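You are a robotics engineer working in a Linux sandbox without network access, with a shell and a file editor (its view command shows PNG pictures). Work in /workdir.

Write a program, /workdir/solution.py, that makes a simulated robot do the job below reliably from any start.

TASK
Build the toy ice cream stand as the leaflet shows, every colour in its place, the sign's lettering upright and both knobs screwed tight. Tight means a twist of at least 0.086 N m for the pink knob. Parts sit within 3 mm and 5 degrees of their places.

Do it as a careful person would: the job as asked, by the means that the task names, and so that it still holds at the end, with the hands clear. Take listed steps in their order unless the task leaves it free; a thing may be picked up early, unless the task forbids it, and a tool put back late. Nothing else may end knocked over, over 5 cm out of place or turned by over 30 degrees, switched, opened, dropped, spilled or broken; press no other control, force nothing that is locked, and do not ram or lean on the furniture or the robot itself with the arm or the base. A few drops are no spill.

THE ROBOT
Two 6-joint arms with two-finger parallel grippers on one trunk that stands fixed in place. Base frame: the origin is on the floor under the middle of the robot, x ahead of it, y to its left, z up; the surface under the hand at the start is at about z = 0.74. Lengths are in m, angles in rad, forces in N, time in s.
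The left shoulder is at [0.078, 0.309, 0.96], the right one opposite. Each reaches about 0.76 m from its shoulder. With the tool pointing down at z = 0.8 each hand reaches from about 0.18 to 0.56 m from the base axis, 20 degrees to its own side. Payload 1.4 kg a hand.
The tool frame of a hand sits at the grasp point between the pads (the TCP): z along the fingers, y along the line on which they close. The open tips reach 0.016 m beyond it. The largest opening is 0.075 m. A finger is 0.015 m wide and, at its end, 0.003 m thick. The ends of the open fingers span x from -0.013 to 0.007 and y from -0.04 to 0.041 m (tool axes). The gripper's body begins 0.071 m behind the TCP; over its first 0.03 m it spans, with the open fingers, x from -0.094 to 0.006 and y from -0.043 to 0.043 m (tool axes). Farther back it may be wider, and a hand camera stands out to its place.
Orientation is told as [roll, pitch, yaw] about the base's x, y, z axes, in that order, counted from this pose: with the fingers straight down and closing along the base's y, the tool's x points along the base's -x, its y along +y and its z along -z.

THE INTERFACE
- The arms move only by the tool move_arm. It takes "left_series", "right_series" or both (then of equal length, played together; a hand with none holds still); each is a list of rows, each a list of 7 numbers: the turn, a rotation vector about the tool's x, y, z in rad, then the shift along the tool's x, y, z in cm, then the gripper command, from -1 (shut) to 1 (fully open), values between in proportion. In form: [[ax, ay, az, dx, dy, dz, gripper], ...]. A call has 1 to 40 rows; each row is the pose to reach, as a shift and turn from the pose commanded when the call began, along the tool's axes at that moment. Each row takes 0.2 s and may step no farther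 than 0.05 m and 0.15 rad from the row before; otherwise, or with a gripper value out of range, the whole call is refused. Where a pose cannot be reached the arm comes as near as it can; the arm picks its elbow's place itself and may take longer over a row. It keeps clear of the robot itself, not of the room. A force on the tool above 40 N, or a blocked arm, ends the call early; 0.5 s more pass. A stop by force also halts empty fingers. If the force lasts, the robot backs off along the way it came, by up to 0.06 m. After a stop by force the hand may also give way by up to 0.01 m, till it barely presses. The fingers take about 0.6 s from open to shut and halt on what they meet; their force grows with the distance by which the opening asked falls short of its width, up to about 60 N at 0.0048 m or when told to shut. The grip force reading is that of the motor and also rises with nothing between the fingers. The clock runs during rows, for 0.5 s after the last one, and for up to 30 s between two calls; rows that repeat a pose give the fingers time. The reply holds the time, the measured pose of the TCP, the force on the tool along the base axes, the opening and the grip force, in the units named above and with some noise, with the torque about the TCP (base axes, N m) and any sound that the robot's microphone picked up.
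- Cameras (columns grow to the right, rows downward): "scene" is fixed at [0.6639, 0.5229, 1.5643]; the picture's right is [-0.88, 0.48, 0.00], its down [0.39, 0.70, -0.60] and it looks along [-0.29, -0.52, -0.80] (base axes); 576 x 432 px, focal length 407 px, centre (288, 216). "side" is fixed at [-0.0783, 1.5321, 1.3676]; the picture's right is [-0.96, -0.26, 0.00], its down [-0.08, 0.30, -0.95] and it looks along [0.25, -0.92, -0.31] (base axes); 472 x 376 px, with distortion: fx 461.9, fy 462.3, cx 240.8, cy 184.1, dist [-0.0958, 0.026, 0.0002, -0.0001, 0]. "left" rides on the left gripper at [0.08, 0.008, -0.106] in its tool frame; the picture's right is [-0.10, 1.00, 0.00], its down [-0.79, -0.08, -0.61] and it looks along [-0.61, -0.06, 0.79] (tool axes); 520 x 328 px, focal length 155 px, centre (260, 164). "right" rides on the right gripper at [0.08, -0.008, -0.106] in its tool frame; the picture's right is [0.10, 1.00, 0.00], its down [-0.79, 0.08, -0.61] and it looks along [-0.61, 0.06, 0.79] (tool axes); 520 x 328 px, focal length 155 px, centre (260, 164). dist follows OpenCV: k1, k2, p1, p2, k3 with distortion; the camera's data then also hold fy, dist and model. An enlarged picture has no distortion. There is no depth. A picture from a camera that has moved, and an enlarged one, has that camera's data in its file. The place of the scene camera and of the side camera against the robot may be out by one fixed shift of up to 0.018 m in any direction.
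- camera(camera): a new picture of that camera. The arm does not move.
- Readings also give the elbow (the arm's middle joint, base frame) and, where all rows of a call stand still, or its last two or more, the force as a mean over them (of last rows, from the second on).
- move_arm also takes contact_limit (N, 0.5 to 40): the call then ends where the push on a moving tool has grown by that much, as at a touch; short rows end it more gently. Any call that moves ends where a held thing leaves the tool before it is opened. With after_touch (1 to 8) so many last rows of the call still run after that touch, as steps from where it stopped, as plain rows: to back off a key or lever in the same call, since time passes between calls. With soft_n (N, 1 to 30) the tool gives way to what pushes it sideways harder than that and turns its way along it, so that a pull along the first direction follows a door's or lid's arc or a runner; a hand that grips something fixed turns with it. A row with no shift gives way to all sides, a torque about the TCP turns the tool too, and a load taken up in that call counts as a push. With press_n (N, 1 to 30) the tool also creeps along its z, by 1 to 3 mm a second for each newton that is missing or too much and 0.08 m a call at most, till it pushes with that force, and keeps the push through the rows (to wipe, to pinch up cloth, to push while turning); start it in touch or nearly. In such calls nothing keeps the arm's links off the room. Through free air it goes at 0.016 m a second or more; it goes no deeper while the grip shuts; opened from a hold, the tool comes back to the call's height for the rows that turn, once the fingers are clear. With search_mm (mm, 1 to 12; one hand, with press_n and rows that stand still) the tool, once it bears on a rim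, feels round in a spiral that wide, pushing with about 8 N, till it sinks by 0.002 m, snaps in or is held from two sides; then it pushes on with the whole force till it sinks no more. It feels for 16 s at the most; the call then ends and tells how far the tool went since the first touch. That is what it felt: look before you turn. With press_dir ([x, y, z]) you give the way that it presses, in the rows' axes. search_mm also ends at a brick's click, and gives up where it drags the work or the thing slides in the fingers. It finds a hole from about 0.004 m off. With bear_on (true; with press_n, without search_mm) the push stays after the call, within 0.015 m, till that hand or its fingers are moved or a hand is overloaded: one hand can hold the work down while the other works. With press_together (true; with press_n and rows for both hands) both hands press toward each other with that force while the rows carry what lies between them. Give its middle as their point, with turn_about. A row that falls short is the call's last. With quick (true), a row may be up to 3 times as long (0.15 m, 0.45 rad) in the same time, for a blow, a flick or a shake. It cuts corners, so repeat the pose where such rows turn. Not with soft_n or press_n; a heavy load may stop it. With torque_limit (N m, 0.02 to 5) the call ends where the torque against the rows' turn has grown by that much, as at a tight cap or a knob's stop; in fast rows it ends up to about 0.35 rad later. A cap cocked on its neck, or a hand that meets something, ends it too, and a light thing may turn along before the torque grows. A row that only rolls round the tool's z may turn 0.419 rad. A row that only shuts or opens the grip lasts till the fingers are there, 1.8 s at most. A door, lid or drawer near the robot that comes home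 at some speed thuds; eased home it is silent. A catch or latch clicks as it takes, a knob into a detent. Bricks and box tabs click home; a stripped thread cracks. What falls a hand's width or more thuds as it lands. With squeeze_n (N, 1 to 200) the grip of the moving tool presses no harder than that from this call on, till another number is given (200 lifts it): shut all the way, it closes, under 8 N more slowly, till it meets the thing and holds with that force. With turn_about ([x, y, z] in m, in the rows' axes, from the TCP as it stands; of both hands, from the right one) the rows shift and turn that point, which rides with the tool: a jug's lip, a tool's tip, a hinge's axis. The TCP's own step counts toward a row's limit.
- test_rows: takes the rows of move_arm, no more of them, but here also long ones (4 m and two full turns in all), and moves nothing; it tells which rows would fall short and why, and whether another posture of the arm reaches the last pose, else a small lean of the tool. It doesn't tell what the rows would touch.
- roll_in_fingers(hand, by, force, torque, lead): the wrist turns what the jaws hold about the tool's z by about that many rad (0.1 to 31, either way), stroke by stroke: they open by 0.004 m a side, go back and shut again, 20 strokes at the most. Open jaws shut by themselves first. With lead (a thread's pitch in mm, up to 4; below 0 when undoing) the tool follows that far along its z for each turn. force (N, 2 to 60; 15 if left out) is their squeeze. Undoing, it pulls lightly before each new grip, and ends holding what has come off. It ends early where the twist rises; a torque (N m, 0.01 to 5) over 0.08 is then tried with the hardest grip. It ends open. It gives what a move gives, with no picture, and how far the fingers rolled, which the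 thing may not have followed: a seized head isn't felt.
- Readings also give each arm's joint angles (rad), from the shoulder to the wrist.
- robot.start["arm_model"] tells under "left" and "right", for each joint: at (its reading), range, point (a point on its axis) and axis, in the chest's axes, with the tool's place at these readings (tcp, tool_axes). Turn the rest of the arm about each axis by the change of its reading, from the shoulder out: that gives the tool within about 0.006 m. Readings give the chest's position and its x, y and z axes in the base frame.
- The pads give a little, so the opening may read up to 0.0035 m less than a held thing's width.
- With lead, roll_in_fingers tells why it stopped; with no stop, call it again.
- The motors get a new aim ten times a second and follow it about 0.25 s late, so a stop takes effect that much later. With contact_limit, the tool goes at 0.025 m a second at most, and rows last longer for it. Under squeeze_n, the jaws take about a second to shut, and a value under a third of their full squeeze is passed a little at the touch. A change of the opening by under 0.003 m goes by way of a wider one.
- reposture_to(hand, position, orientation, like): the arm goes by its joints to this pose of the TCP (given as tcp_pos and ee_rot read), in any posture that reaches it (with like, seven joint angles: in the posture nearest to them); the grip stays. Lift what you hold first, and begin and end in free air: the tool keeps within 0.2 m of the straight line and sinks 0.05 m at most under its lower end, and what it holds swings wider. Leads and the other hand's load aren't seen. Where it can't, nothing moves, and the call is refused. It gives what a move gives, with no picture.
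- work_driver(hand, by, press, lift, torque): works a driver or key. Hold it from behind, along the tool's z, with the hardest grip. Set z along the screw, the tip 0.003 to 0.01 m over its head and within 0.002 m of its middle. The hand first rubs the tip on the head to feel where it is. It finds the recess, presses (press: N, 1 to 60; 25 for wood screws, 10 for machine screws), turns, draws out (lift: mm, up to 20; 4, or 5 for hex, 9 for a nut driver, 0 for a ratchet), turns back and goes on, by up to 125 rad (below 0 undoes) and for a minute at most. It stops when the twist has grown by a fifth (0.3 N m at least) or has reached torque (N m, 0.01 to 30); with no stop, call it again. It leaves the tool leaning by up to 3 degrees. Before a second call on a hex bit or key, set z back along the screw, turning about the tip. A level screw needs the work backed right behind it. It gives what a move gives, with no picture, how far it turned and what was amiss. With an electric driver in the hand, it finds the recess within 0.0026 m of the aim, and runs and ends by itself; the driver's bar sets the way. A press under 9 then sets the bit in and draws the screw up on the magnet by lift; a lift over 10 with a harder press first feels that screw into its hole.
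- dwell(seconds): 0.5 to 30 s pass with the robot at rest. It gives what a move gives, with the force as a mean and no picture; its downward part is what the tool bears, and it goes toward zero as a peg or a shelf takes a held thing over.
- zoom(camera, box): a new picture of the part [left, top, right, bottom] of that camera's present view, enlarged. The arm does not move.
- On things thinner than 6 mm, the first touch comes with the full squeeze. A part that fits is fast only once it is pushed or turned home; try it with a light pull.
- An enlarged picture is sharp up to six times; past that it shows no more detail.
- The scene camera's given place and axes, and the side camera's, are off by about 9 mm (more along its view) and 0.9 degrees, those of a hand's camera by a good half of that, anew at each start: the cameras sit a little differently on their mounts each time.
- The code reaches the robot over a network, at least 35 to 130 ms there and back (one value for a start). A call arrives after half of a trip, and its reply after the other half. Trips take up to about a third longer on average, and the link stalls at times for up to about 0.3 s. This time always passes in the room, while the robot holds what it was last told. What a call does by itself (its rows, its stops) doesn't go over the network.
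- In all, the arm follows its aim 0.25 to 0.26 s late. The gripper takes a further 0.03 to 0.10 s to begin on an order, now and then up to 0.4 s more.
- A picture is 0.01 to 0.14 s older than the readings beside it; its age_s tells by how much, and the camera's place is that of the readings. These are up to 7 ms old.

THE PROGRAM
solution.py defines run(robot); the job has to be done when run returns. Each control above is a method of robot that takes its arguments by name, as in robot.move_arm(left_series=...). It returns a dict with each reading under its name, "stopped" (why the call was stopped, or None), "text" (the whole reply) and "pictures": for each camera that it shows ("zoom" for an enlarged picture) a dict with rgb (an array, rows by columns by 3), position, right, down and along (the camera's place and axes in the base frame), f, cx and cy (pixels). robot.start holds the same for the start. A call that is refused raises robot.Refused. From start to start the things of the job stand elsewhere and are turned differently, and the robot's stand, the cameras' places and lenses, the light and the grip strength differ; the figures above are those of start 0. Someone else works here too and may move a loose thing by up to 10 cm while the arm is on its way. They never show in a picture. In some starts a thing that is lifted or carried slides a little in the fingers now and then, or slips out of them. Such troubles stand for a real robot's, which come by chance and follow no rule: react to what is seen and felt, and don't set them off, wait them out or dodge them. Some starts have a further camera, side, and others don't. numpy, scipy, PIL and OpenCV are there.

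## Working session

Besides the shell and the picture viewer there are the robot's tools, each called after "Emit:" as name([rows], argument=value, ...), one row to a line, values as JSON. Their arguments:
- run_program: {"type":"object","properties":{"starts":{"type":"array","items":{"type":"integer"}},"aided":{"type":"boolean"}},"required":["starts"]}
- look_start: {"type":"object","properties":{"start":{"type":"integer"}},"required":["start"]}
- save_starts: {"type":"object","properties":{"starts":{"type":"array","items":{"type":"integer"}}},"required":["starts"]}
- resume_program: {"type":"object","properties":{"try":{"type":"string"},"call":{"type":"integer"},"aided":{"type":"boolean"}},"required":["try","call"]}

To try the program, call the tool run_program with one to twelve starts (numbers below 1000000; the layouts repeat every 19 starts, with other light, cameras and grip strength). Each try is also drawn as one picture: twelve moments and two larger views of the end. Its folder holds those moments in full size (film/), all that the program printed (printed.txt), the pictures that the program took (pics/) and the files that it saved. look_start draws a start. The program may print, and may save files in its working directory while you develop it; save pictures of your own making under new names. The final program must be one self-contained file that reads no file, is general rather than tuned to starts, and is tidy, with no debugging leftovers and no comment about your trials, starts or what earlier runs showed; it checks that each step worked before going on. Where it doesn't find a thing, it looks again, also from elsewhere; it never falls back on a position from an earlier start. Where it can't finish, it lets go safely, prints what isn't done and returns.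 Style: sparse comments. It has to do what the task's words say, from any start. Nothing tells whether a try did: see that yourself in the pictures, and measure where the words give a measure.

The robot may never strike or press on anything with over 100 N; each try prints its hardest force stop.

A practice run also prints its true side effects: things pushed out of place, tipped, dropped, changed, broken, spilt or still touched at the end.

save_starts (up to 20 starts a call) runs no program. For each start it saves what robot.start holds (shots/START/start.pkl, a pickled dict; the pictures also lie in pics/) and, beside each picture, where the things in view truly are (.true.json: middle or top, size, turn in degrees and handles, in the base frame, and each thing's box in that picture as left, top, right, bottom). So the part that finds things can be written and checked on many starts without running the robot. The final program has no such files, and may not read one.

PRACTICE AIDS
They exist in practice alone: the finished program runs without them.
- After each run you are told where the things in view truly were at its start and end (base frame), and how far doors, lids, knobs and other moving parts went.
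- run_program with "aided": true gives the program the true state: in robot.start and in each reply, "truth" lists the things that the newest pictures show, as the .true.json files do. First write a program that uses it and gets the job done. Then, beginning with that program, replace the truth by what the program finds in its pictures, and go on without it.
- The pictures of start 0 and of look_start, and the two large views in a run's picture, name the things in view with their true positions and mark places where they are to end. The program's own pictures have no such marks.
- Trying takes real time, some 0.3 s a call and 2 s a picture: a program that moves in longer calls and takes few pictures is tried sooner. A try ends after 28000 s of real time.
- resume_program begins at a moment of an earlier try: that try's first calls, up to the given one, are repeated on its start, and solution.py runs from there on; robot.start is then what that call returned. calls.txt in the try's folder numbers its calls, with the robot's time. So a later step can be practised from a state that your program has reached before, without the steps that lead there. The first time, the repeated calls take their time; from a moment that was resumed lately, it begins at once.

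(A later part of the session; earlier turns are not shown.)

```bash
cd /workdir && cat src/g_scene.py
```

```text
# ---------------------------------------------------------------- the scene

PARTS = {"sign": 1, "post": 2, "blue": 1, "purple": 1, "green": 1, "pink": 1, "yellow": 1, "brown": 1,
         "cherry": 1, "toffee": 1, "knob": 2, "cone": 3, "swirl": 1}
ORIGIN = Pose(np.zeros(3))
CELLS = [cube(0, 1) * [0.12, 0.125, 0.03] + [x, y, TABLE + 0.025] for x in (0.26, 0.45, 0.64) for y in np.arange(-0.42, 0.4, 0.2)]
PARKING = ((0.24, 0.42, 0.3), (0.19, 0.5, 0.8), (0.11, 0.54, 1.3))
LOOKOUTS = np.array([(0.27, 0.3, -0.3, 0.17), (0.33, 0.13, -0.2, 0.24), (0.45, 0.3, 0.0, 0.33)])


class Scene:
    """The arms, the cameras, and what is known of the things on the table."""

    def __init__(self, robot):
        self.arms = [Arm(robot, side) for side in SIDES]
        self.fixed = [Camera(robot, name) for name in ("scene", "side") if name in robot.start["pictures"]]
        self.things, self.doubted, self.calibrated, self.counter = [Thing("trunk", ORIGIN)], [], [], None
        self.borders, self.chance = None, np.random.default_rng(0)

    def solids(self, *without):
        return [solid for thing in self.things if thing not in without for solid in thing.solids()]

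    def obstacles(self, arm, *without):
        return self.solids(arm.held, *without) + [s for other in self.arms if other is not arm for s in other.solids()]

    def view(self, camera, points, most=6.0):
        picture = camera.take(points, most)
        robot_debug.keep(camera.name, picture, self)  #dbg
        for arm in self.arms:
            if arm.camera is camera:
                arm.set_reading(camera_pose(picture) * arm.mount.inv())
        return View(picture, camera.frame, lambda: [s for arm in self.arms for s in arm.solids(arm.camera is camera)])

    def sees(self, camera, points, *without):
        """The share of these points that a camera has a clear view of."""
        view = View(camera.first, camera.frame)
        blockers = self.solids(*without) + [s for arm in self.arms for s in arm.solids(arm.camera is camera)]
        return (view.inside(view.pixels(points)) & ~view.hidden(points, blockers)).mean()

    def travel(self, arm, goal, margin=0.018):
        space = Space(arm, self.obstacles(arm), max(arm.width, 0 if arm.held else arm.opening), arm.held, TABLE + 0.06)
        for margin in (margin, margin, 0.009, 0.004):
            way = space.route(arm.pose, goal, margin)
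            if way:
                arm.residue = np.zeros(6)
                say("travel", arm.side, margin, [w.p for w in way])  #dbg
                return arm.arrive(*way, step=min(2 * margin, 0.035), turn=min(7 * margin, 0.12))
        raise Trouble(f"no free way for the {arm.side} arm")

    def spread_arms(self):
        """Takes each arm to the parking place where it hides least of the table."""
        view = View(self.fixed[0].first, self.fixed[0].frame)
        grid = np.array([[x, y, TABLE + z] for x in np.arange(0.2, 0.7, 0.04) for y in np.arange(-0.48, 0.45, 0.04)
                         for z in (0, 0.15)])
        for arm in self.arms:
            side = -arm.chain.sign
            spots = [Pose([x, y * side, 1.0], tool_axes(yaw * side, 0.1)) for x, y, yaw in PARKING]
            arm.parking = min(spots, key=lambda spot: view.hidden(grid, arm.solids(pose=spot)).mean())
            arm.move(Pose([*arm.pose.p[:2] * [0.9, 1], 1.0], arm.pose.R), arm.parking, rest=1)

    def park(self, arm):
        if norm(arm.pose.p - arm.parking.p) > 0.03:
            self.travel(arm, arm.parking)

    def make_way(self, arm):
        for other in self.arms:
            if other is not arm:
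                self.park(other)

    def register(self, camera, frame):
        """Fits an uncertain frame that carries the camera to the counter. Returns whether that worked."""
        corners = self.counter.pose(self.counter.shape.vertices)
        sd = np.sqrt(np.diag(frame.cov))
        doubt = sd[:3].max() + sd[3:].max() * norm(corners[0] - frame.pose.p)
        view = self.view(camera, (corners[:, None] + cube(0, 0.005 + 1.2 * doubt)).reshape(-1, 3))
        local, cov, best = frame.local, frame.cov, (0, None)
        for k in range(12):
            x = self.chance.multivariate_normal(np.zeros(6), cov) * (k > 0)
            count, share = fit([view], [self.counter], self.solids, 6, {frame: local * Pose(x[:3], mat(x[3:]))})[view, self.counter]
            best = max(best, (share * min(1, count / 120), frame.local), key=lambda b: b[0])
            frame.local, frame.cov = local, cov
            if best[0] > 0.88 - 0.02 * k:
                break
        say("register", camera.name, k, "%.2f" % best[0], "doubt %.4f" % doubt)  #dbg
        if best[0] < 0.5:
            return False
        if doubt > 0.012:
            frame.local = best[1]
            view = self.view(camera, corners)
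            frame.local, frame.cov = local, cov
        report = fit([view], [self.counter], self.solids, 3, {frame: best[1]}, min(1, 0.002 / doubt))
        say("   final", report[view, self.counter])  #dbg
        if report[view, self.counter][1] > 0.6:
            return True
        frame.local, frame.cov = local, cov
        return False

    def calibrate(self, arm):
        registered = self.register(arm.camera, arm.hand)
        if registered:
            say("  hand off", arm.side, arm.pose.minus(arm.true(arm.read)) * 1000)  #dbg
            arm.learn()
        return registered

    def find_fingers(self, arm):
        """Measures where the fingers are against the hand's camera."""
        frame = Frame(ORIGIN, spread(0.005, 0.005, 0.005, 0.008, 0.008, 0.008))
        views, tips, report = [], [], {}
        for width in (0.03, 0.07):
            arm.open_to(width)
            tips = [Thing(f"tip{side}", Pose([0, side * arm.width / 2, 0]), None, frame) for side in (-1, 1)]
            view = self.view(arm.camera, arm.pose(cube(0, 1) * [0.015, width / 2 + 0.012, 0.018]))
            view.frame, view.screens = Frame(arm.camera.frame.local), list
            report = fit([view], tips, rounds=7)
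            say("fingers", arm.side, frame.local.minus(ORIGIN) * 1000, list(report.values()))  #dbg
        if min(share for _, share in report.values()) < 0.4:
            return False
        arm.fingers = arm.fingers * frame.local
        arm.camera.frame.local = arm.fingers.inv() * arm.mount
        arm.set_reading(arm.read)
        return True

    def viewpoints(self, arm, point, heights, most):
        """Free and varied poses of a hand from which its camera sees a point."""
        rng, n = self.chance, 400
        yaw = heading(point - arm.chain.base) + rng.uniform(-0.7, 0.7, n)
        p = point * [1, 1, 0] - rz(yaw)[..., 0] * rng.uniform(0, 0.14, (n, 1)) + np.outer(rng.uniform(*heights, n), UP)
        poses = Pose(p, tool_axes(yaw + rng.uniform(-0.2, 0.2, n), rng.uniform(0.1, 0.7, n)))
        space = Space(arm, self.obstacles(arm), 0.075, arm.held, TABLE + 0.06)
        poses = poses[space.reach(poses) > 0.15]
        poses = poses[space.room(poses) > 0.028] if len(poses.p) else poses
        if not len(poses.p):
            return []
        marks = np.c_[poses.p, 0.1 * poses.R.reshape(-1, 9)]
        return [poses[(marks == mark).all(1).argmax()] for mark in thinned(marks, 0.02, most)]

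    def spot_counter(self, camera):
        """Places at which a camera that is not yet calibrated may see the counter, and their scores."""
        for found in islice(sightings([self.view(camera, CELLS[0], 1)], "counter", stances("counter"), []), 3):
            view, rated = self.view(camera, found.pose(found.shape.vertices * [1.3, 1.6, 1])).frozen(), []
            for turn in (0, np.pi):
                thing = Thing("counter", found.pose * Pose([0, 0, 0], rz(turn)))
                thing.loosen(0.015, 0.02, 0.02 if camera in self.fixed else 0.07, 0.08)
                fit([view], [thing], rounds=7)
                rated.append((belief([view], thing, [])[1], thing.pose))
            (score, pose), eye = max(rated, key=lambda r: r[0]), view.frame.pose.p
            say("counter", camera.name, [round(r[0], 2) for r in rated], pose.p, pose.yaw, pose.lean)  #dbg
            ray = pose.p - eye if camera in self.fixed else swing(pose.R[:, 2], UP) @ (pose.p - eye)
            yield score, Pose(eye + ray * (TABLE - eye[2]) / ray[2], rz(pose.yaw))
            if score > 0.55:
                return

    def find_counter(self):
        rated = [(0.0, None), *self.spot_counter(self.fixed[0])]
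        for arm in self.arms:
            if rated[-1][0] <= 0.55:
                arm.move(self.lookouts(arm, 0.05)[1], rest=1)
                rated += self.spot_counter(arm.camera)
                arm.move(arm.parking)
        score, pose = max(rated, key=lambda r: r[0])
        if score < 0.42:
            raise Trouble("the counter was not found")
        self.counter = Thing("counter", pose)
        self.things.append(self.counter)

    def calibrate_fixed(self):
        for arm in self.arms:
            self.park(arm)
        for camera in self.fixed:
            if camera not in self.calibrated and self.register(camera, camera.frame):
                self.calibrated.append(camera)
                camera.frame.cov = None

    def find_trunk(self):
        """Ties the world's axes to the robot's trunk, which is surer than the given places of the cameras."""
        views, rated = [self.view(camera, CELLS[0], 1) for camera in self.calibrated], []
        for x in (0, -0.02, 0.02, -0.04, 0.04):
            trunk = Thing("trunk", Pose([x, 0, 0]))
            trunk.loosen(0.015, 1e-4, 1e-4, 0.01)
            rated.append((share_found(fit(views, [trunk], rounds=6), trunk), trunk.pose))
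        share, pose = max(rated, key=lambda r: r[0])
        say("trunk", [round(r[0], 2) for r in rated], pose.p, pose.yaw)  #dbg
        if share > 0.55:
            for frame in [self.counter] + [camera.frame for camera in self.calibrated]:
                frame.local = pose.inv() * frame.local

    def survey(self):
        albums = self.overview() + self.look_round(0.02)
        score, stand = find(albums, "leaflet", [])
        say("leaflet %.2f" % score, stand and stand.pose.p)  #dbg
        if score > 0.25:
            self.things.append(stand)
        self.recognise(albums, 0.3)
        self.recognise(albums, 0.2)
        self.mark_table()

    def mark_table(self):
        """Only the area between the things as they first stand is sure to be table."""
        corners = np.vstack([thing.pose(thing.shape.vertices) for thing in self.things if thing.kind != "trunk"])
        self.borders = ConvexHull(corners[:, :2]).equations

    def calibrate_arms(self):
        for arm in self.arms:
            self.make_way(arm)
            for pose in self.viewpoints(arm, self.counter.centre, (0.85, 0.93), 3):
                self.travel(arm, pose, 0.025)
                self.calibrate(arm)
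                if not arm.fingers.p.any():
                    self.find_fingers(arm)
            self.park(arm)
            if not arm.fingers.p.any():
                raise Trouble(f"the {arm.side} fingers do not show")

    def album(self, camera, reach):
        """A whole picture, and enlargements of the table as far as it shows within reach."""
        views = [self.view(camera, CELLS[0], 1)]
        for cell in CELLS:
            middle = cell.mean(0)
            if norm((middle - camera.frame.pose.p)[:2]) < reach and self.sees(camera, (cell + middle) / 2, *self.things) > 0.3:
                views.append(self.view(camera, cell))
        return [view.frozen() for view in views]

    def overview(self):
        return [self.album(camera, np.inf) for camera in self.calibrated]

    def lookouts(self, arm, stray):
        """Poses high above the table, which stray a little from one time to the next."""
        side, spots = -arm.chain.sign, LOOKOUTS + stray * self.chance.uniform(-1, 1, (3, 4)) * [0.5, 1, 3, 1]
        return [Pose([x, y * side, 1.03], tool_axes(yaw * side, tilt)) for x, y, yaw, tilt in spots]

    def look_round(self, stray):
        albums = []
        for arm in self.arms:
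            self.make_way(arm)
            for pose in self.lookouts(arm, stray):
                if Space(arm, self.obstacles(arm), 0.075).merit(stack([pose]), [0 * UP], 0.011)[0] > -np.inf:
                    self.travel(arm, pose)
                    if self.calibrate(arm):
                        albums.append(self.album(arm.camera, 0.36))
            self.park(arm)
        return albums

    def lacking(self):
        return [kind for kind, count in PARTS.items() for _ in range(count - sum(t.kind == kind for t in self.things))]

    def recognise(self, albums, least, fallen=False):
        """Adds the lacking parts that the albums show well enough, standing or, if need be, fallen over."""
        for kind in self.lacking():
            score, thing = find(albums, kind, self.solids(), False, self.doubted)
            say("find", kind, "%.2f" % score, thing and thing.pose.p, thing and "lean %.2f" % thing.pose.lean)  #dbg
            if fallen and score < 0.55:
                rival, lying = find(albums, kind, self.solids(), True, self.doubted)
                say("find", kind, "fallen %.2f" % rival, lying and lying.pose.p, lying and "lean %.2f" % lying.pose.lean)  #dbg
                if rival > 1.15 * score:
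                    score, thing = rival, lying
            if score > least:
                self.things.append(thing)
                self.add_holder()

    def add_holder(self):
        """Two posts that stand side by side stand in their holder."""
        feet = [thing.pose.p for thing in self.things if thing.kind == "post"]
        if self.things[-1].kind == "post" and len(feet) == 2 and abs(norm(feet[0] - feet[1]) - 0.056) < 0.012:
            self.things = [thing for thing in self.things if thing.kind != "holder"]
            self.things.append(Thing("holder", Pose([*np.mean(feet, 0)[:2], TABLE], rz(heading(feet[1] - feet[0])))))

    def forget(self, thing):
        self.things.remove(thing)
        self.doubted.append(thing)

    def follow_counter(self, albums):
        counter, views = self.counter, clearest(albums, self.counter)
        counter.loosen(0.003, 1e-5, 1e-5, 0.015)
        fit(views, [counter], self.solids)
        counter.cov, (weight, score) = None, belief(views, counter, self.solids())
        say("counter %.2f %.2f" % (weight, score), counter.pose.p, counter.pose.yaw)  #dbg
        if score < 0.3:
            better, found = find(albums, "counter", [])
            if better > score + 0.1:
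                counter.local = Pose([*found.pose.p[:2], TABLE], rz(found.pose.yaw))

    def unseen(self, albums, least):
        """The parts that the albums should show, but don't."""
        rated = [(thing, *belief(clearest(albums, thing), thing, self.solids())) for thing in self.things if thing.kind in PARTS]
        say("beliefs", " ".join("%s:%.1f/%.0f" % (t.kind[:3], w, 100 * s) for t, w, s in rated))  #dbg
        return [thing for thing, weight, score in rated if weight > 0.5 and score < least]

    def review(self):
        """Checks all that is known against fresh pictures, and looks for what is lacking."""
        albums = self.overview()
        self.follow_counter(albums)
        self.recognise(albums, 0.52)
        if self.lacking() or self.unseen(albums, 0.15) or not albums:
            albums += self.look_round(0.05)
            for thing in self.unseen(albums, 0.15):
                self.forget(thing)
            self.recognise(albums, 0.3, fallen=True)
            self.recognise(albums, 0.2)

    def seek_lower(self, views, thing, best):
        """A tall thing that has slid down in the fingers still fits most of its old outline, so it is tried lower."""
        pose, others = thing.pose, self.solids(thing)
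        for drop in (0, 0.005, 0.01):
            lower = Thing(thing.kind, pose.raised(-drop), spread(0.002, 0.002, 0.002, 0.03, 0.03, 0.03))
            share = share_found(fit(views, [lower], others.copy, rounds=3), lower)
            if drop and share > best + 0.02:
                say("  slid", "%.2f > %.2f" % (share, best), lower.pose.minus(pose) * 1000)  #dbg
                thing.put(lower.pose, None, thing.parent)
            best = max(best, share)
        return best

    def look(self, arm, points, things, fixed_too=True, wide=False):
        """Fits the hand and these things to fresh pictures. Returns the share of each thing's outline that was found."""
        views = [self.view(arm.camera, points)]
        if wide:
            views.append(self.view(arm.camera, self.counter.pose(self.counter.shape.vertices)))
        for camera in self.calibrated * fixed_too:
            if self.sees(camera, points.mean(0) + (points - points.mean(0)) / 2, *things) > 0.2:
                views.append(self.view(camera, points))
                views[-1].frame = Frame(ORIGIN, spread(0.0015, 0.0015, 0.002, 0.0005, 0.0005, 0.001), camera.frame)
        report = firm_fit(views, things, self.solids, arm.hand)
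        found = {thing: share_found(report, thing) for thing in things}
        if arm.held in things:
            found[arm.held] = self.seek_lower([view.frozen() for view in views], arm.held, found[arm.held])
        robot_debug.draw(views, things, self)  #dbg
        say("  look", " ".join(f"{t.kind}:{found[t]:.2f}" + str([report[v, t][0] for v in views]) for t in things), "hand", arm.pose.minus(arm.true(arm.read)) * 1000)  #dbg
        return found
```

```bash
cd /workdir && cat src/c_view.py src/a_geo.py
```

```text
# ---------------------------------------------------------------- pictures and outlines

def camera_pose(picture):
    axes = np.array([picture["right"], picture["down"], picture["along"]]).T
    return Pose(picture["position"], Rotation.from_matrix(axes).as_matrix())


def to_hsv(rgb):
    return cv2.cvtColor(np.float32(rgb / 255).reshape(-1, 1, 3), cv2.COLOR_RGB2HSV).reshape(rgb.shape)


def likeness(hsv, limits):
    """How well colours fit their limits, from 0 to 1."""
    hue, stray, pale, deep, dark, bright = np.moveaxis(np.asarray(limits, np.float32), -1, 0)
    h, s, v = np.moveaxis(hsv, -1, 0)
    off = np.maximum.reduce([(abs(wrap(h - hue, 360)) - stray) / (2 + 0.3 * stray), (pale - s) / 0.06,
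                             (s - deep) / 0.06, (dark - v) / (0.01 + 0.25 * dark), (v - bright) / 0.15])
    return np.exp(-np.maximum(off, 0) ** 2)


SHADE = 0.7


def in_shade(limits):
    """The limits of colours in the hand's shadow, where white takes on the tint of the table."""
    return limits * [1, 1, 1, 1, 0.4, 1] + [0, 0, 0, 0.2, 0, 0] * (limits[:, 2:3] == 0)


def as_deep(a, b):
    """Near 0 where one colour is clearly paler than the other, as the table is beside a cone."""
    return np.clip(1.25 - abs(a[..., 1] - b[..., 1]) / 0.08, 0, 1)


class View:
    """A picture, the frame of its camera, and the robot's solids that may hide things in it."""

    def __init__(self, picture, frame, screens=list):
        self.rgb = picture["rgb"]  #dbg
        self.frame, self.screens = frame, screens
        self.f, self.centre = picture["f"], np.array([picture["cx"], picture["cy"]]) - 0.5
        self.soft = cv2.GaussianBlur(np.float32(picture["rgb"]), (0, 0), 0.7)
        self.size = np.array(self.soft.shape[1::-1])

    def frozen(self):
        """Keeps it true after the arms have moved on."""
        self.frame, self.screens = Frame(self.frame.pose), self.screens().copy
        return self

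    def pixels(self, points):
        pose = self.frame.pose
        q = (np.asarray(points) - pose.p) @ pose.R
        return self.f * q[..., :2] / np.maximum(q[..., 2:], 1e-3) + self.centre

    def rays(self, pixels):
        u = (np.asarray(pixels, float) - self.centre) / self.f
        return np.concatenate([u, np.ones(u.shape[:-1] + (1,))], -1) @ self.frame.pose.R.T

    def at_height(self, pixels, z):
        d, eye = self.rays(pixels), self.frame.pose.p
        return eye + d * ((z - eye[2]) / np.minimum(d[..., 2:], -1e-3))

    def scale(self, points):
        """Pixels to the metre at these points."""
        pose = self.frame.pose
        return self.f / np.maximum((points - pose.p) @ pose.R[:, 2], 1e-3)

    def inside(self, pixels, margin=0):
        return ((pixels >= margin) & (pixels <= self.size - 1 - margin)).all(-1)

    def sample(self, pixels):
        u = np.float32(pixels).reshape(len(pixels), -1, 2)
        found = cv2.remap(self.soft, u, None, cv2.INTER_LINEAR, borderMode=cv2.BORDER_REPLICATE)
        return found.reshape(pixels.shape[:-1] + (3,))

    def lookup(self, mask, pixels):
        u = np.int32(np.clip(pixels + 0.5, 0, self.size - 1))
        return self.inside(pixels) & mask[u[..., 1], u[..., 0]]

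    def hidden(self, points, solids, owner=None, colours=None):
        """Which points lie behind a solid or, given their colours, in front of one of the same colour."""
        eye, covered = self.frame.pose.p, np.zeros(len(points), bool)
        rays = unit(points - eye)
        for piece, pose, whose in solids:
            near = ~covered & (norm(np.cross(pose(piece.centre) - eye, rays), axis=1) < piece.radius + 0.01)
            if near.any():
                back = pose.inv()
                t = piece.crossing(back(eye), back(points[near]), -0.0002 if whose is owner else 3 * piece.rough)
                covered[near] = t < (0.999 if colours is None else np.where(colours[near] == piece.colour, 1.5, 0.999))
        return covered


def along(view, loop, gap):
    """Evenly spaced points on a loop: the side that each lies on, and how far along it."""
    u = view.pixels(loop)
    length = np.minimum(norm(np.roll(u, -1, 0) - u, axis=1), 1500)
    ends = np.r_[0, np.cumsum(length)]
    n = int(np.clip(ends[-1] / gap, 6, 140))
    return np.interp((np.arange(n) + 0.5) / n * ends[-1], ends, np.arange(len(ends)))


def on_loop(view, loop, marks):
    """The points at these marks, and the picture's normals to the right of the loop."""
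    k = marks.astype(int) % len(loop)
    side = np.roll(loop, -1, 0)[k] - loop[k]
    points = loop[k] + side * (marks % 1)[:, None]
    t = unit(view.pixels(points + 1e-3 * side) - view.pixels(points))
    return points, np.c_[-t[:, 1], t[:, 0]]


class Outline:
    """The edge points of a thing that a view should show, with normals that point out of its colour."""

    def __init__(self, view, thing, solids=(), gap=5.0, whole=False):
        pose, eye, parts = thing.pose, view.frame.pose.p, []
        for piece in (piece for piece in thing.shape.pieces if piece.colour):
            vertices = pose(piece.vertices)
            loop = vertices[cv2.convexHull(np.float32(view.pixels(vertices)), clockwise=True, returnPoints=False)[:, 0]]
            points, normals = on_loop(view, loop, along(view, loop, gap))
            own = [solid for solid in thing.solids() if solid[0] is not piece]
            shown = ~view.hidden(points, own, thing, np.full(len(points), piece.colour))
            parts.append((points[shown], normals[shown], piece.colour, piece.rough, False))
        for rim in thing.shape.rims:
            loop = pose(rim.loop)
            if unit(eye - loop[0]) @ pose.R @ rim.normal > 0.15:
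                marks = along(view, loop, gap)
                points, normals = on_loop(view, loop, marks)
                if rim.sunken is not None:
                    deeper = on_loop(view, pose(rim.sunken), marks)[0]
                    seen = ((view.pixels(deeper) - view.pixels(points)) * normals).sum(1) > 0
                    points[seen] = deeper[seen]
                parts.append((points, normals, rim.colour, 0.0001, True))
        points, normals = (np.vstack([part[k] for part in parts]) for k in (0, 1))
        colours, rough, rims = (np.concatenate([np.full(len(part[0]), part[k]) for part in parts]) for k in (2, 3, 4))
        keep = (whole | view.inside(view.pixels(points), 4)) & (view.scale(points) < view.f / 0.02)
        others = [solid for solid in [*solids, *view.screens()] if solid[2] is not thing and not whole]
        keep[keep] = ~view.hidden(points[keep], others, thing, colours[keep])
        self.view, self.thing, self.share = view, thing, keep.mean()
        self.points, self.normals, self.rough, self.rims = points[keep], normals[keep], rough[keep], rims[keep]
        self.limits = np.array([COLOURS[c] for c in colours[keep]]).reshape(-1, 6)
        self.pixels, self.scale = view.pixels(self.points), view.scale(self.points)

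    def slopes(self, frame):
        """How far each point moves along its normal as a frame that carries it shifts and turns."""
        camera, pose = self.view.frame.pose, frame.pose
        lean = ((self.pixels - self.view.centre) * self.normals).sum(1) / self.view.f
        g = (np.c_[self.normals, -lean] * self.scale[:, None]) @ camera.R.T
        return np.c_[g @ pose.R, np.cross(self.points - pose.p, g) @ pose.R]

    def trace(self, reach, choices=5):
        """The likeliest edges within reach of each point, as offsets along its normal and their merits."""
        s = np.arange(-np.ceil(reach.max()) - 5, np.ceil(reach.max()) + 5.1, 0.7)
        line = self.pixels[:, None] + s[None, :, None] * self.normals[:, None]
        across = np.c_[-self.normals[:, 1], self.normals[:, 0]][:, None]
        colour = sum(self.view.sample(line + k * across) for k in (-1, 0, 1)) / 3
        change = np.gradient(colour, s, axis=1)
        grey = change.mean(2, keepdims=True)
        strength = np.sqrt(grey[..., 0] ** 2 + 1.5 * ((change - grey) ** 2).sum(2))
        hsv = to_hsv(colour)
        like = likeness(hsv, self.limits[:, None])
        inner = np.maximum(like, SHADE * likeness(hsv, in_shade(self.limits)[:, None]))
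        inner = np.maximum(np.roll(inner, 3, 1), np.roll(inner, 5, 1))
        outer = np.minimum(np.roll(like, -3, 1), np.roll(like, -5, 1)) * as_deep(np.roll(hsv, -4, 1), np.roll(hsv, 4, 1))
        darker = self.rims[:, None] & (grey[..., 0] < 0)
        merit = strength ** 2 / (strength ** 2 + 4 + 30 * hsv[..., 2]) * (0.15 + 0.85 * inner) * (1 - 0.75 * outer * ~darker)
        before, after = np.roll(strength, 1, 1), np.roll(strength, -1, 1)
        merit *= (strength > before) & (strength >= after) & (abs(s) <= reach[:, None]) & self.view.inside(line, 1)
        peak = s + 0.35 * (before - after) / np.minimum(before + after - 2 * strength, -1e-6)
        best = np.argsort(-merit * np.exp(-0.5 * (s / reach[:, None]) ** 2), 1)[:, :choices]
        return np.take_along_axis(peak, best, 1), np.take_along_axis(merit, best, 1)

    def slide(self, offsets, merits, reach, blur):
        """The shift of the whole outline that puts most of it on edges, and its mean merit there."""
        steps = np.linspace(-reach, reach, 2 * int(np.clip(reach / np.median(blur), 1, 10)) + 1)
        shifts = np.stack(np.meshgrid(steps, steps), -1).reshape(-1, 2)
        k = slice(None, None, 1 + len(offsets) // 120)
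        miss = np.float32((offsets[k] - (shifts @ self.normals[k].T)[..., None]) / blur[k, None])
        score = (merits[k] / (1 + miss ** 2)).max(2).mean(1) * (1 - 0.1 * (shifts ** 2).sum(1) / reach ** 2)
        return shifts[score.argmax()], score.max()


def uncertain(views, things):
    """The uncertain frames that carry these views and things."""
    frames = [frame for item in [view.frame for view in views] + list(things) for frame in item.line()]
    return [frame for frame in dict.fromkeys(frames) if frame.cov is not None]


def fit(views, things, solids=list, rounds=5, start=None, search=1.0):
    """Refines all uncertain frames of the views and things together, maybe from given starting poses.

    Returns, for each view and thing, the number of edge points looked for and the share that was found.
    """
    frames, pairs = uncertain(views, things), list(product(views, things))
    n = 6 * len(frames)
    prior = np.diag(np.r_[np.zeros(n), np.full(len(pairs), 1 / 0.3 ** 2)])
    for k, frame in enumerate(frames):
        prior[6 * k:6 * k + 6, 6 * k:6 * k + 6] = np.linalg.inv(frame.cov)
    origin, x, wide = [f.local for f in frames], np.zeros(len(prior)), np.linalg.inv(prior)
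    information, report = prior, {}
    for frame, pose in (start or {}).items():
        k, change = frames.index(frame), frame.local.inv() * pose
        x[6 * k:6 * k + 6], frame.local = np.r_[change.p, vec(change.R)], pose
    for turn in range(rounds):
        around, rows, report = solids(), [], {pair: (0, 0.0) for pair in pairs}
        for k, (view, thing) in enumerate(pairs):
            outline = Outline(view, thing, around)
            if len(outline.points) < 4:
                continue
            J = np.zeros((len(outline.points), len(x)))
            for i, frame in enumerate(frames):
                sign = (frame in thing.line()) - (frame in view.frame.line())
                if sign:
                    J[:, 6 * i:6 * i + 6] = sign * outline.slopes(frame)
            J[:, n + k] = 1
            noise = np.hypot(0.45, outline.rough * outline.scale)
            doubt = np.sqrt(((J @ wide) * J).sum(1)) * (search * 0.45 ** turn if turn < rounds - 1 else 0)
            reach, guess = np.minimum(3 * (doubt + noise) + 1.5, 70), np.zeros(len(J))
            offsets, merits = outline.trace(reach)
            if np.median(doubt) > 2.5:
                doubt = np.minimum(doubt, 25) / 2.5
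                guess = outline.normals @ outline.slide(offsets, merits, np.median(reach), noise + doubt / 2)[0]
            rows.append((J, offsets - x[n + k], merits, noise, doubt, guess, np.full(len(J), k)))
        if not rows:
            break
        J, offsets, merits, noise, doubt, guess, owner = (np.concatenate(column) for column in zip(*rows))
        for cool in (1, 0.7, 0.5, 0.35, 0.25, 0.15, 0.1):
            sd = np.hypot(1.5 * noise, doubt * cool)[:, None]
            weights = merits * np.exp(-0.5 * ((offsets - guess[:, None]) / sd) ** 2)
            total = weights.sum(1) + 1e-9
            trust = total / (total + 0.12)
            w = trust / (4 * noise ** 2 + (doubt * cool) ** 2)
            information = prior + J.T @ (J * w[:, None])
            step = np.linalg.solve(information, J.T @ (w * (weights * offsets).sum(1) / total) - prior @ x)
            guess = J @ step
        x = x + step
        for k, frame in enumerate(frames):
            frame.local = origin[k] * Pose(x[6 * k:6 * k + 3], mat(x[6 * k + 3:6 * k + 6]))
        report.update({pairs[k]: ((owner == k).sum(), (trust[owner == k] > 0.5).mean()) for k in set(owner)})
    cov = np.linalg.inv(information)
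    for k, frame in enumerate(frames):
        frame.cov = cov[6 * k:6 * k + 6, 6 * k:6 * k + 6]
    return report


def share_found(report, item):
    """The share of the outlines of a thing, or in a view, that a fit found; undecided where little shows."""
    count, share = np.array([(0, 0)] + [result for pair, result in report.items() if item in pair]).T
    return (count @ share + 1.75) / (count.sum() + 5)


def firm_fit(views, things, solids, hand):
    """Fits anew from other places of the hand while its view, the first, does not bear the fit out."""
    frames, tries = uncertain(views, things), []

    def restore(state):
        for frame, (local, cov) in zip(frames, state):
            frame.local, frame.cov = local, cov

    before = [(frame.local, frame.cov) for frame in frames]
    for shift in np.vstack([np.zeros(3), np.eye(3), -np.eye(3)]) * 0.004:
        restore(before)
        report = fit(views, things, solids, start={hand: hand.local * Pose(shift)})
        shares = [share_found(report, view) for view in views]
        tries.append((shares[0] + np.mean(shares) + 0.2 * (not tries), report, [(f.local, f.cov) for f in frames]))
        if len(tries) > 1 or shares[0] < 0.65: say("  firm", shift, np.round(shares, 2))  #dbg
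        if shares[0] > 0.65 + 0.15 * shift.any():
            break
    _, report, after = max(tries, key=lambda tried: tried[0])
    restore(after)
    return report
"""Builds the toy ice cream stand: cones, scoops, toppings, posts, sign and knobs.

Everything is measured by fitting the outlines of the known parts to the pictures. The counter
serves as the target that calibrates both arms and the fixed cameras.
"""
from contextlib import contextmanager, suppress
from itertools import islice, product, repeat

import cv2
import numpy as np
from scipy.sparse.csgraph import dijkstra
from scipy.spatial import ConvexHull
from scipy.spatial.transform import Rotation

TABLE = 0.74
UP = np.array([0.0, 0.0, 1.0])
DOWNWARD = np.diag([-1.0, 1.0, -1.0])
SIDES = ("left", "right")
norm = np.linalg.norm


class Trouble(Exception):
    """A step did not work."""


# ---------------------------------------------------------------- geometry

def mat(v):
    return Rotation.from_rotvec(v).as_matrix()


def vec(R):
    return Rotation.from_matrix(R).as_rotvec()


def rz(a):
    return mat(np.multiply.outer(a, UP))


def unit(v):
    return v / np.maximum(norm(v, axis=-1, keepdims=True), 1e-12)


def skew(v):
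    return np.array([[0, -v[2], v[1]], [v[2], 0, -v[0]], [-v[1], v[0], 0]])


def wrap(a, period=2 * np.pi):
    return (a + period / 2) % period - period / 2


def heading(v):
    return np.arctan2(v[..., 1], v[..., 0])


def tool_axes(yaw, tilt):
    """Fingers pointing down, leaning by tilt toward the direction yaw."""
    return rz(yaw) @ mat(np.multiply.outer(tilt, [0.0, -1.0, 0.0])) @ DOWNWARD


def swing(a, b):
    """The least turn that takes the unit vector a to b."""
    c = np.cross(a, b)
    return mat(unit(c) * np.arctan2(norm(c), a @ b))


def spread(*sd):
    return np.diag(np.square(sd))


class Pose:
    """A place and its axes, or an array of them."""

    def __init__(self, p, R=None):
        self.p = np.array(p, float)
        self.R = np.eye(3) if R is None else R

    def __call__(self, points):
        p = self.p[..., None, :] if np.ndim(points) > 1 else self.p
        return np.asarray(points) @ np.swapaxes(self.R, -1, -2) + p

    def __mul__(self, other):
        return Pose((self.R @ other.p[..., None])[..., 0] + self.p, self.R @ other.R)

    def __getitem__(self, k):
        return Pose(self.p[k], self.R[k])

    def inv(self):
        back = np.swapaxes(self.R, -1, -2)
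        return Pose(-(back @ self.p[..., None])[..., 0], back)

    def shifted(self, d):
        return Pose(self.p + d, self.R)

    def raised(self, dz):
        return self.shifted(dz * UP)

    def twisted(self, x, about=None):
        """Shifted by x[:3] and turned by x[3:] round a point."""
        about = self.p if about is None else about
        turn = mat(x[3:])
        return Pose(about + turn @ (self.p - about) + x[:3], turn @ self.R)

    def minus(self, other):
        return np.r_[self.p - other.p, vec(self.R @ other.R.T)]

    @property
    def yaw(self):
        return heading(self.R[..., 0])

    @property
    def lean(self):
        return np.arccos(np.clip(self.R[..., 2, 2], -1, 1))


def stack(poses):
    return Pose([p.p for p in poses], np.array([p.R for p in poses]))


def between(poses, step, turn):
    """The poses with more put in, so that no step is longer than this."""
    way = [poses[0]]
    for a, b in zip(poses, poses[1:]):
        d = b.minus(a)
        n = int(np.ceil(max(norm(d[:3]) / step, norm(d[3:]) / turn, 1e-6)))
        way += [a.twisted(d * k / n) for k in range(1, n + 1)]
    return way


class Frame:
    """An uncertain pose that may ride on another. Its covariance is told in its own axes."""

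    def __init__(self, local, cov=None, parent=None):
        self.local, self.cov, self.parent = local, cov, parent

    @property
    def pose(self):
        return self.parent.pose * self.local if self.parent else self.local

    def line(self):
        return [self] + (self.parent.line() if self.parent else [])

    def put(self, pose, cov, parent=None):
        self.local, self.cov, self.parent = parent.pose.inv() * pose if parent else pose, cov, parent
```

```bash
cd /workdir && cat src/e_find.py src/f_plan.py
```

```text
# ---------------------------------------------------------------- finding things

AREA = np.array([[0.14, -0.58], [0.80, 0.58]])


def agreement(view, thing, solids, slack=0.002):
    """How much of a thing the view should show, and how well its edges and colour are borne out."""
    outline = Outline(view, thing, solids, gap=4.0)
    if len(outline.points) < 8 or outline.share < 0.2:
        return 0.0, 0.0
    scale = np.median(outline.scale)
    blur = 1.0 + (outline.rough + 0.0003) * outline.scale
    shift, edges = outline.slide(*outline.trace(2 * blur + slack * outline.scale), slack * scale, blur)
    depth = np.clip(np.array([0.002, 0.004, 0.007]) * scale, 1.5, None)[:, None]
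    within = (outline.pixels + shift)[:, None] - outline.normals[:, None] * depth
    colour = likeness(to_hsv(view.sample(within)), outline.limits[:, None]).mean()
    return outline.share * min(1.0, len(outline.points) / 50), edges * (0.25 + 0.75 * colour)


def belief(views, thing, solids):
    """The weight of the evidence on a thing, and how well it bears the thing out."""
    weight, score = np.array([(0, 0)] + [agreement(view, thing, solids) for view in views]).T
    return weight.sum(), weight @ score / max(weight.sum(), 1e-6)


def clearest(albums, thing):
    """From each album, which is a whole picture and its enlargements, the view that shows a thing best."""
    points = thing.pose(thing.shape.skin)

    def merit(view):
        return view.inside(view.pixels(points)).mean() ** 3 * view.f

    return [view for view in (max(album, key=merit) for album in albums) if merit(view)]


def stances(kind, fallen=False):
    """The ways in which a thing may rest on the table."""
    shape = SHAPES[kind]
    if kind == "leaflet":
        return [Pose([0, 0, TABLE + 0.006], rz(yaw) @ mat([0, 0.527, 0])) for yaw in np.arange(-4, 5) * 0.08]
    if not fallen:
        step = 0.8 if kind == "post" else 0.1
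        yaws = np.arange(0, 2 * np.pi / shape.turns, step) if shape.turns else [0.0]
        return [Pose([0, 0, TABLE + 0.005 * (kind == "post")], rz(yaw)) for yaw in yaws]
    if shape.turns:
        turns = [rz(yaw) @ mat([np.pi / 2, 0, 0]) for yaw in np.arange(0, 2 * np.pi, 0.1)]
    else:
        turns = [rz(yaw) @ mat([0, lean, 0]) for yaw in np.arange(12) * np.pi / 6 for lean in (1.3, 1.6, 2.0, 2.5)]
        turns.append(mat([0, np.pi, 0]))
    return [Pose([0, 0, TABLE - (shape.vertices @ R[2]).min()], R) for R in turns]


def borders(view, free, thing, shifts):
    """How well the colours on both sides of a thing's outline fit it, for each shift of the thing."""
    outline = Outline(view, thing, gap=2.0, whole=True)
    k = np.linspace(0, len(outline.points) - 1, 56 if thing.shape.rims else 28).astype(int)
    u = view.pixels(outline.points[k] + shifts[:, None])
    step = outline.normals[k] * np.clip(0.005 * outline.scale[k], 1.8, None)[:, None]
    inner, outer = to_hsv(view.sample(u - step)), to_hsv(view.sample(u + step))
    same = likeness(outer, outline.limits[k]) * as_deep(outer, inner) * np.clip(outer[..., 2] / (inner[..., 2] + 0.01) * 4 - 2.6, 0, 1)
    shown = view.lookup(free, u)
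    return (likeness(inner, outline.limits[k]) * (1 - same) * shown).sum(1) / (0.7 * shown.sum(1) + 0.3 * len(k))


def unexplained(view, solids):
    """The mask of the pixels that show none of these solids."""
    mask = np.ones(view.size[::-1], np.uint8)
    for piece, pose, _ in solids:
        corners = pose(piece.vertices)
        if piece.colour not in ("paper", None) and (view.scale(corners) < view.f / 0.02).all():
            cv2.fillConvexPoly(mask, cv2.convexHull(np.int32(view.pixels(corners).round())), 0)
    return mask > 0


def sightings(views, kind, poses, solids):
    """The places at which the colours of the views suggest a thing of this kind, the likeliest first."""
    shape = SHAPES[kind]
    main = shape.pieces[0]
    axis = np.diag(main.half)[main.half.argmax()] * 0.7
    marks = main.centre + np.outer([0, 1, -1] if main.half.max() > 0.05 else [0], axis)
    grid = np.stack(np.meshgrid(*[np.arange(*span, 0.006) for span in AREA.T], [0.0]), -1)
    if kind in ("leaflet", "counter"):
        grid = grid[30:-30:2, 50::2] + [0.15, 0, 0] if kind == "leaflet" else grid[30:-30:2, 10:-10:2]
    grid = grid.reshape(-1, 3)
    patches = np.round(grid[:, :2] / (0.15 + shape.radius)) @ [1, 100]
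    total, seen = np.zeros((2, len(poses), len(grid)))
    poses = [pose.shifted(-pose.R @ main.centre * [1, 1, 0]) for pose in poses]
    for view in views:
        like = cv2.blur(np.float32(likeness(to_hsv(view.soft), COLOURS[main.colour])), (3, 3))
        like, free = cv2.dilate(like, np.ones((5, 5))) > 0.5, unexplained(view, solids + view.screens())
        for k, pose in enumerate(poses):
            u = view.pixels(grid[:, None] + pose(marks))
            shown = view.lookup(free, u)
            seen[k] += shown.any(1)
            likely = shown.any(1) & (view.lookup(like, u) >= shown).all(1)
            for patch in np.unique(patches[likely]):
                cells = np.flatnonzero(likely & (patches == patch))
                middle = grid[cells].mean(0)
                total[k, cells] += borders(view, free, Thing(kind, pose.shifted(middle)), grid[cells] - middle)
    score, chosen = total / (seen + 1), []
    for k, cell in zip(*np.unravel_index(np.argsort(-score, None)[:3000], score.shape)):
        thing = Thing(kind, poses[k].shifted(grid[cell]))
        if score[k, cell] > 0.02 and not any(alike(shape, thing.pose, other) for other in chosen):
            chosen.append(thing.pose)
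            if not overlaps(thing, solids):
                yield thing


def alike(shape, a, b):
    """Whether two poses put a shape's two ends at about the same places."""
    ends = shape.centre + np.array([[-1], [1]]) * (np.eye(3)[0] if shape.turns in (1, 2) else UP) * shape.radius / 2
    return norm(a(ends) - b(ends), axis=1).max() < 0.016 + 0.02 * (shape.turns == 1)


def overlaps(thing, solids):
    points = thing.pose(np.vstack([thing.shape.skin, thing.shape.centre]))
    return any(piece.distance(pose.inv()(points)).min() < -0.006 or norm(owner.centre - thing.centre) < 0.025
               for piece, pose, owner in solids if (thing.kind, owner.kind) != ("post", "holder"))


def refit(views, thing, solids):
    """Fits a thing that rests on the table to the views, and returns how well they bear it out."""
    thing.unsettle(0.01 if thing.shape.radius > 0.12 else 0.004, 0.06)
    fit(views, [thing], lambda: solids, rounds=4)
    weight, score = belief(views, thing, solids)
    return score * weight / (weight + 0.3) * (not overlaps(thing, solids))


def find(albums, kind, solids, fallen=False, doubted=()):
    """The likeliest thing of a kind that the pictures show, and its score."""
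    best = (0.0, None)
    for thing in islice(sightings([album[0] for album in albums], kind, stances(kind, fallen), solids), 8 + 6 * fallen):
        score = refit(clearest(albums, thing), thing, solids)
        score *= 0.7 ** sum(other.kind == kind and alike(thing.shape, thing.pose, other.pose) for other in doubted)
        best = max(best, (score, thing), key=lambda found: found[0])
        if best[0] > 0.45:
            break
    return best


# ---------------------------------------------------------------- planning

PAD = np.array([-0.005, 0.0, 0.008])
TRUNK_ZONE = (block("dark", 205, 440, 783, 863, -34), Pose(np.zeros(3)), None)
SHOULDER = lathe("dark", (55, -100), (55, 120))


def probes(piece, gap, need):
    """Points over a piece, and the room that they need."""
    return thinned(np.vstack([piece.vertices, piece.surface(1500)[0]]), gap, 300), need


FINGER_PROBES = {side: list(map(probes, FINGERS[side], (0.005, 0.007, 0.009), (0, 0.002, 0.004))) for side in (-1, 1)}
HAND_PROBES = list(map(probes, HAND + LENS, (0.012, 0.015, 0.015, 0.007, 0.01), (0.006, 0.01, 0.01, 0.004, 0.006)))


def least_room(points, need, solids, rooms):
    """Lowers each solid's room to its distance from each row of points."""
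    centre = points.mean(1)
    radius = norm(points - centre[:, None], axis=2).max()
    low, high = centre.min(0) - radius - 0.1, centre.max(0) + radius + 0.1
    for (piece, pose, _), least in zip(solids, rooms):
        middle = pose(piece.centre)
        if (middle + piece.radius > low).all() and (middle - piece.radius < high).all():
            back = pose.inv()
            near = (piece.distance(back(centre)) - radius - need < least) & (least > -0.01)
            if near.any():
                least[near] = np.minimum(least[near], piece.distance(back(points[near])).min(1) - need)


class Space:
    """Where one arm can go among the solids, with its fingers this wide and maybe a load.

    In a tight place the hand's body and the forearm may pass closer to things than they otherwise do.
    """

    def __init__(self, arm, solids, width, load=None, floor=TABLE, closer=0.0):
        self.arm, self.solids, self.floor, self.girth = arm, solids, floor, 0.052 - closer
        fingers = [(points + [0, side * width / 2, 0], need) for side in (-1, 1) for points, need in FINGER_PROBES[side]]
        hand = [(points, need - closer) for points, need in HAND_PROBES]
        shoulder = (SHOULDER, Pose(arm.chain.base), None)
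        self.probes = [(*probe, [shoulder, TRUNK_ZONE]) for probe in fingers + hand]
        if load:
            self.probes.append((load.local(load.shape.skin), 0.002, [shoulder]))

    def readings(self, poses):
        """About what the arm would read at these poses."""
        reads = poses * self.arm.fingers.inv()
        error = self.arm.bend.error(reads, 0.0)
        return Pose(reads.p - error[:, :3], mat(-error[:, 3:]) @ reads.R)

    def reach(self, poses):
        """The margin to the joints' limits."""
        reads = self.readings(poses)
        return self.arm.chain.solve(reads.p, reads.R)[1]

    def roll(self, poses):
        return self.arm.chain.solve(poses.p, poses.R)[0][..., 5]

    def room(self, poses, most=0.03, each=False):
        """The least distance to anything, or to each thing, up to the most that matters."""
        reads, least, count = self.readings(poses), np.full(len(poses.p), most), len(self.solids) + 3
        rooms = np.tile(least, (count, 1)) if each else [least] * count
        for points, need, body in self.probes:
            placed = poses(points)
            np.minimum(rooms[0], placed[..., 2].min(1) - need - self.floor, out=rooms[0])
            least_room(reads(points), need, body, rooms[1:3])
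            least_room(placed, need, self.solids, rooms[3:])
        elbow, end, wrist = self.arm.chain.solve(poses.p, poses.R)[2]
        forearm = np.stack([wrist] + [end + (elbow - end) * k / 6 for k in range(6)], 1)
        least_room(forearm, self.girth, self.solids, rooms[3:])
        return rooms if each else least

    def merit(self, poses, shifts, need=0.002, margin=0.03):
        """How good each pose is, with its shifted copies; minus infinity where one is out of reach or blocked."""
        reach = np.min([self.reach(poses.shifted(d)) for d in shifts], 0)
        room = np.where(reach > margin, 1.0, -1.0)
        for d in shifts:
            open_ = room > need
            if open_.any():
                room[open_] = np.minimum(room[open_], self.room(poses.shifted(d)[open_], 0.012))
        merit = np.interp(reach, [0, 0.12, 0.35], [-1.5, 0.35, 1]) + room / 0.008 - 0.04 * abs(self.roll(poses))
        return np.where(room > need, merit, -np.inf)

    def route(self, start, goal, margin):
        """A free way between two poses, by the lazy search of a roadmap; None if there is none."""
        rng, chain, n = np.random.default_rng(), self.arm.chain, 500
        ends = stack([start, goal])
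        tight, least_reach = self.room(ends, each=True)[:, None] - 0.002, min(0.02, self.reach(ends).min() - 0.01)

        def clear(poses):
            """What is close to one of the ends may stay so near that end."""
            away = norm(poses.p[:, None] - ends.p, axis=2)
            return (self.room(poses, each=True) > np.minimum(margin, (tight + 0.25 * away).min(2))).all(0)

        def free(a, b):
            way = stack(between([a, b], 0.012, 0.06))
            return (self.reach(way) > least_reach).all() and clear(way).all()

        if free(start, goal):
            return [goal]
        pick = rng.integers(2, size=n)
        p = start.p + rng.uniform(-0.1, 1.1, (n, 1)) * (goal.p - start.p) + rng.normal(size=(n, 3)) * [0.07, 0.07, 0.02]
        p[:, 2] += rng.uniform(0, 0.2, n)
        own = tool_axes(heading(p - chain.base) + rng.normal(size=n) * 0.4, rng.uniform(0.1, 1.0, n))
        R = np.where(rng.random((n, 1, 1)) < 0.5, own, ends.R[pick])
        close = [end.shifted(d * k) for end in (start, goal) for k in (0.03, 0.06, 0.1, 0.15)
                 for d in (UP, -end.R[:, 2], unit(UP + unit(chain.base - end.p)))]
        nodes = Pose(np.vstack([stack(close).p, p]), np.vstack([stack(close).R, R]))
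        nodes = nodes[self.reach(nodes) > least_reach + 0.01]
        nodes = nodes[clear(nodes)]
        nodes = Pose(np.vstack([ends.p, nodes.p]), np.vstack([ends.R, nodes.R]))
        angle = np.arccos(np.clip((np.einsum("aij,bij->ab", nodes.R, nodes.R) - 1) / 2, -1, 1))
        angle = np.maximum(angle, abs(np.subtract.outer(*[self.roll(nodes)] * 2)))
        length = np.hypot(norm(nodes.p[:, None] - nodes.p, axis=2), 0.15 * angle)
        cost, checked = length + length ** 2 * 0.5 + 0.02, set()
        for _ in range(600):
            before = dijkstra(cost, indices=0, return_predecessors=True)[1]
            if before[1] < 0:
                return None
            path = [1]
            while path[0]:
                path.insert(0, before[path[0]])
            for a, b in zip(path, path[1:]):
                if (a, b) not in checked:
                    if not free(nodes[a], nodes[b]):
                        cost[a, b] = cost[b, a] = 0
                        break
                    checked.add((a, b))
            else:
                return [nodes[k] for k in path[1:]]
        return None


def way_out(kind, tools):
    """The direction in which the fingers come to a kind of thing and leave it."""
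    y = tools.R[..., 1]
    return -tools.R[..., 2] if kind == "post" else unit(UP - y * y[..., 2:])


class Grasps:
    """The ways to hold a kind of thing: poses of the tool in its frame, by yaw and sort."""

    def __init__(self, kind, fallen=False):
        self.kind, self.shape, self.slack, self.closer = kind, SHAPES[kind], 0.014 if kind == "sign" else 0.02, 0.0
        tilts = np.radians(np.r_[-120:-59:15, -15:40:10, 40:76:5, 80:151:10] if fallen else np.r_[-15:76:5])
        sorts = [(tilt, *grip) for grip in self.shape.grips for tilt in tilts]
        tilt, x, height, self.width, cost = np.array(sorts).T
        self.cost = 1000 * cost + 1.5 * abs(tilt - 0.35) + 3 * np.maximum(abs(tilt) - 0.7, 0)
        count = 2 if kind == "sign" else self.shape.turns or 48
        self.yaws = np.arange(count) * 2 * np.pi / count
        R = rz(self.yaws)[:, None] @ tool_axes(0.0, tilt)
        self.poses = Pose(np.c_[x, 0 * x, height] - R @ (PAD + 0.0035 * fallen * UP), R)

    def rate(self, arm, solids, pose, slack, depth=0.0):
        """The merit of each grasp on the thing at a pose, where it has to rise by depth to come free."""
        merit, tools = np.full((len(self.yaws), len(self.width)), -np.inf), pose * self.poses
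        for width in set(self.width):
            chosen = np.broadcast_to(self.width == width, merit.shape)
            out = way_out(self.kind, tools[chosen])
            shifts = [0 * UP, 0.025 * out, 0.05 * out] + [(depth + 0.02) * UP] * (depth > 0.02 or self.kind == "post")
            space = Space(arm, solids, min(width + slack, 0.075), closer=self.closer)
            merit[chosen] = space.merit(tools[chosen], shifts)
        return merit
```

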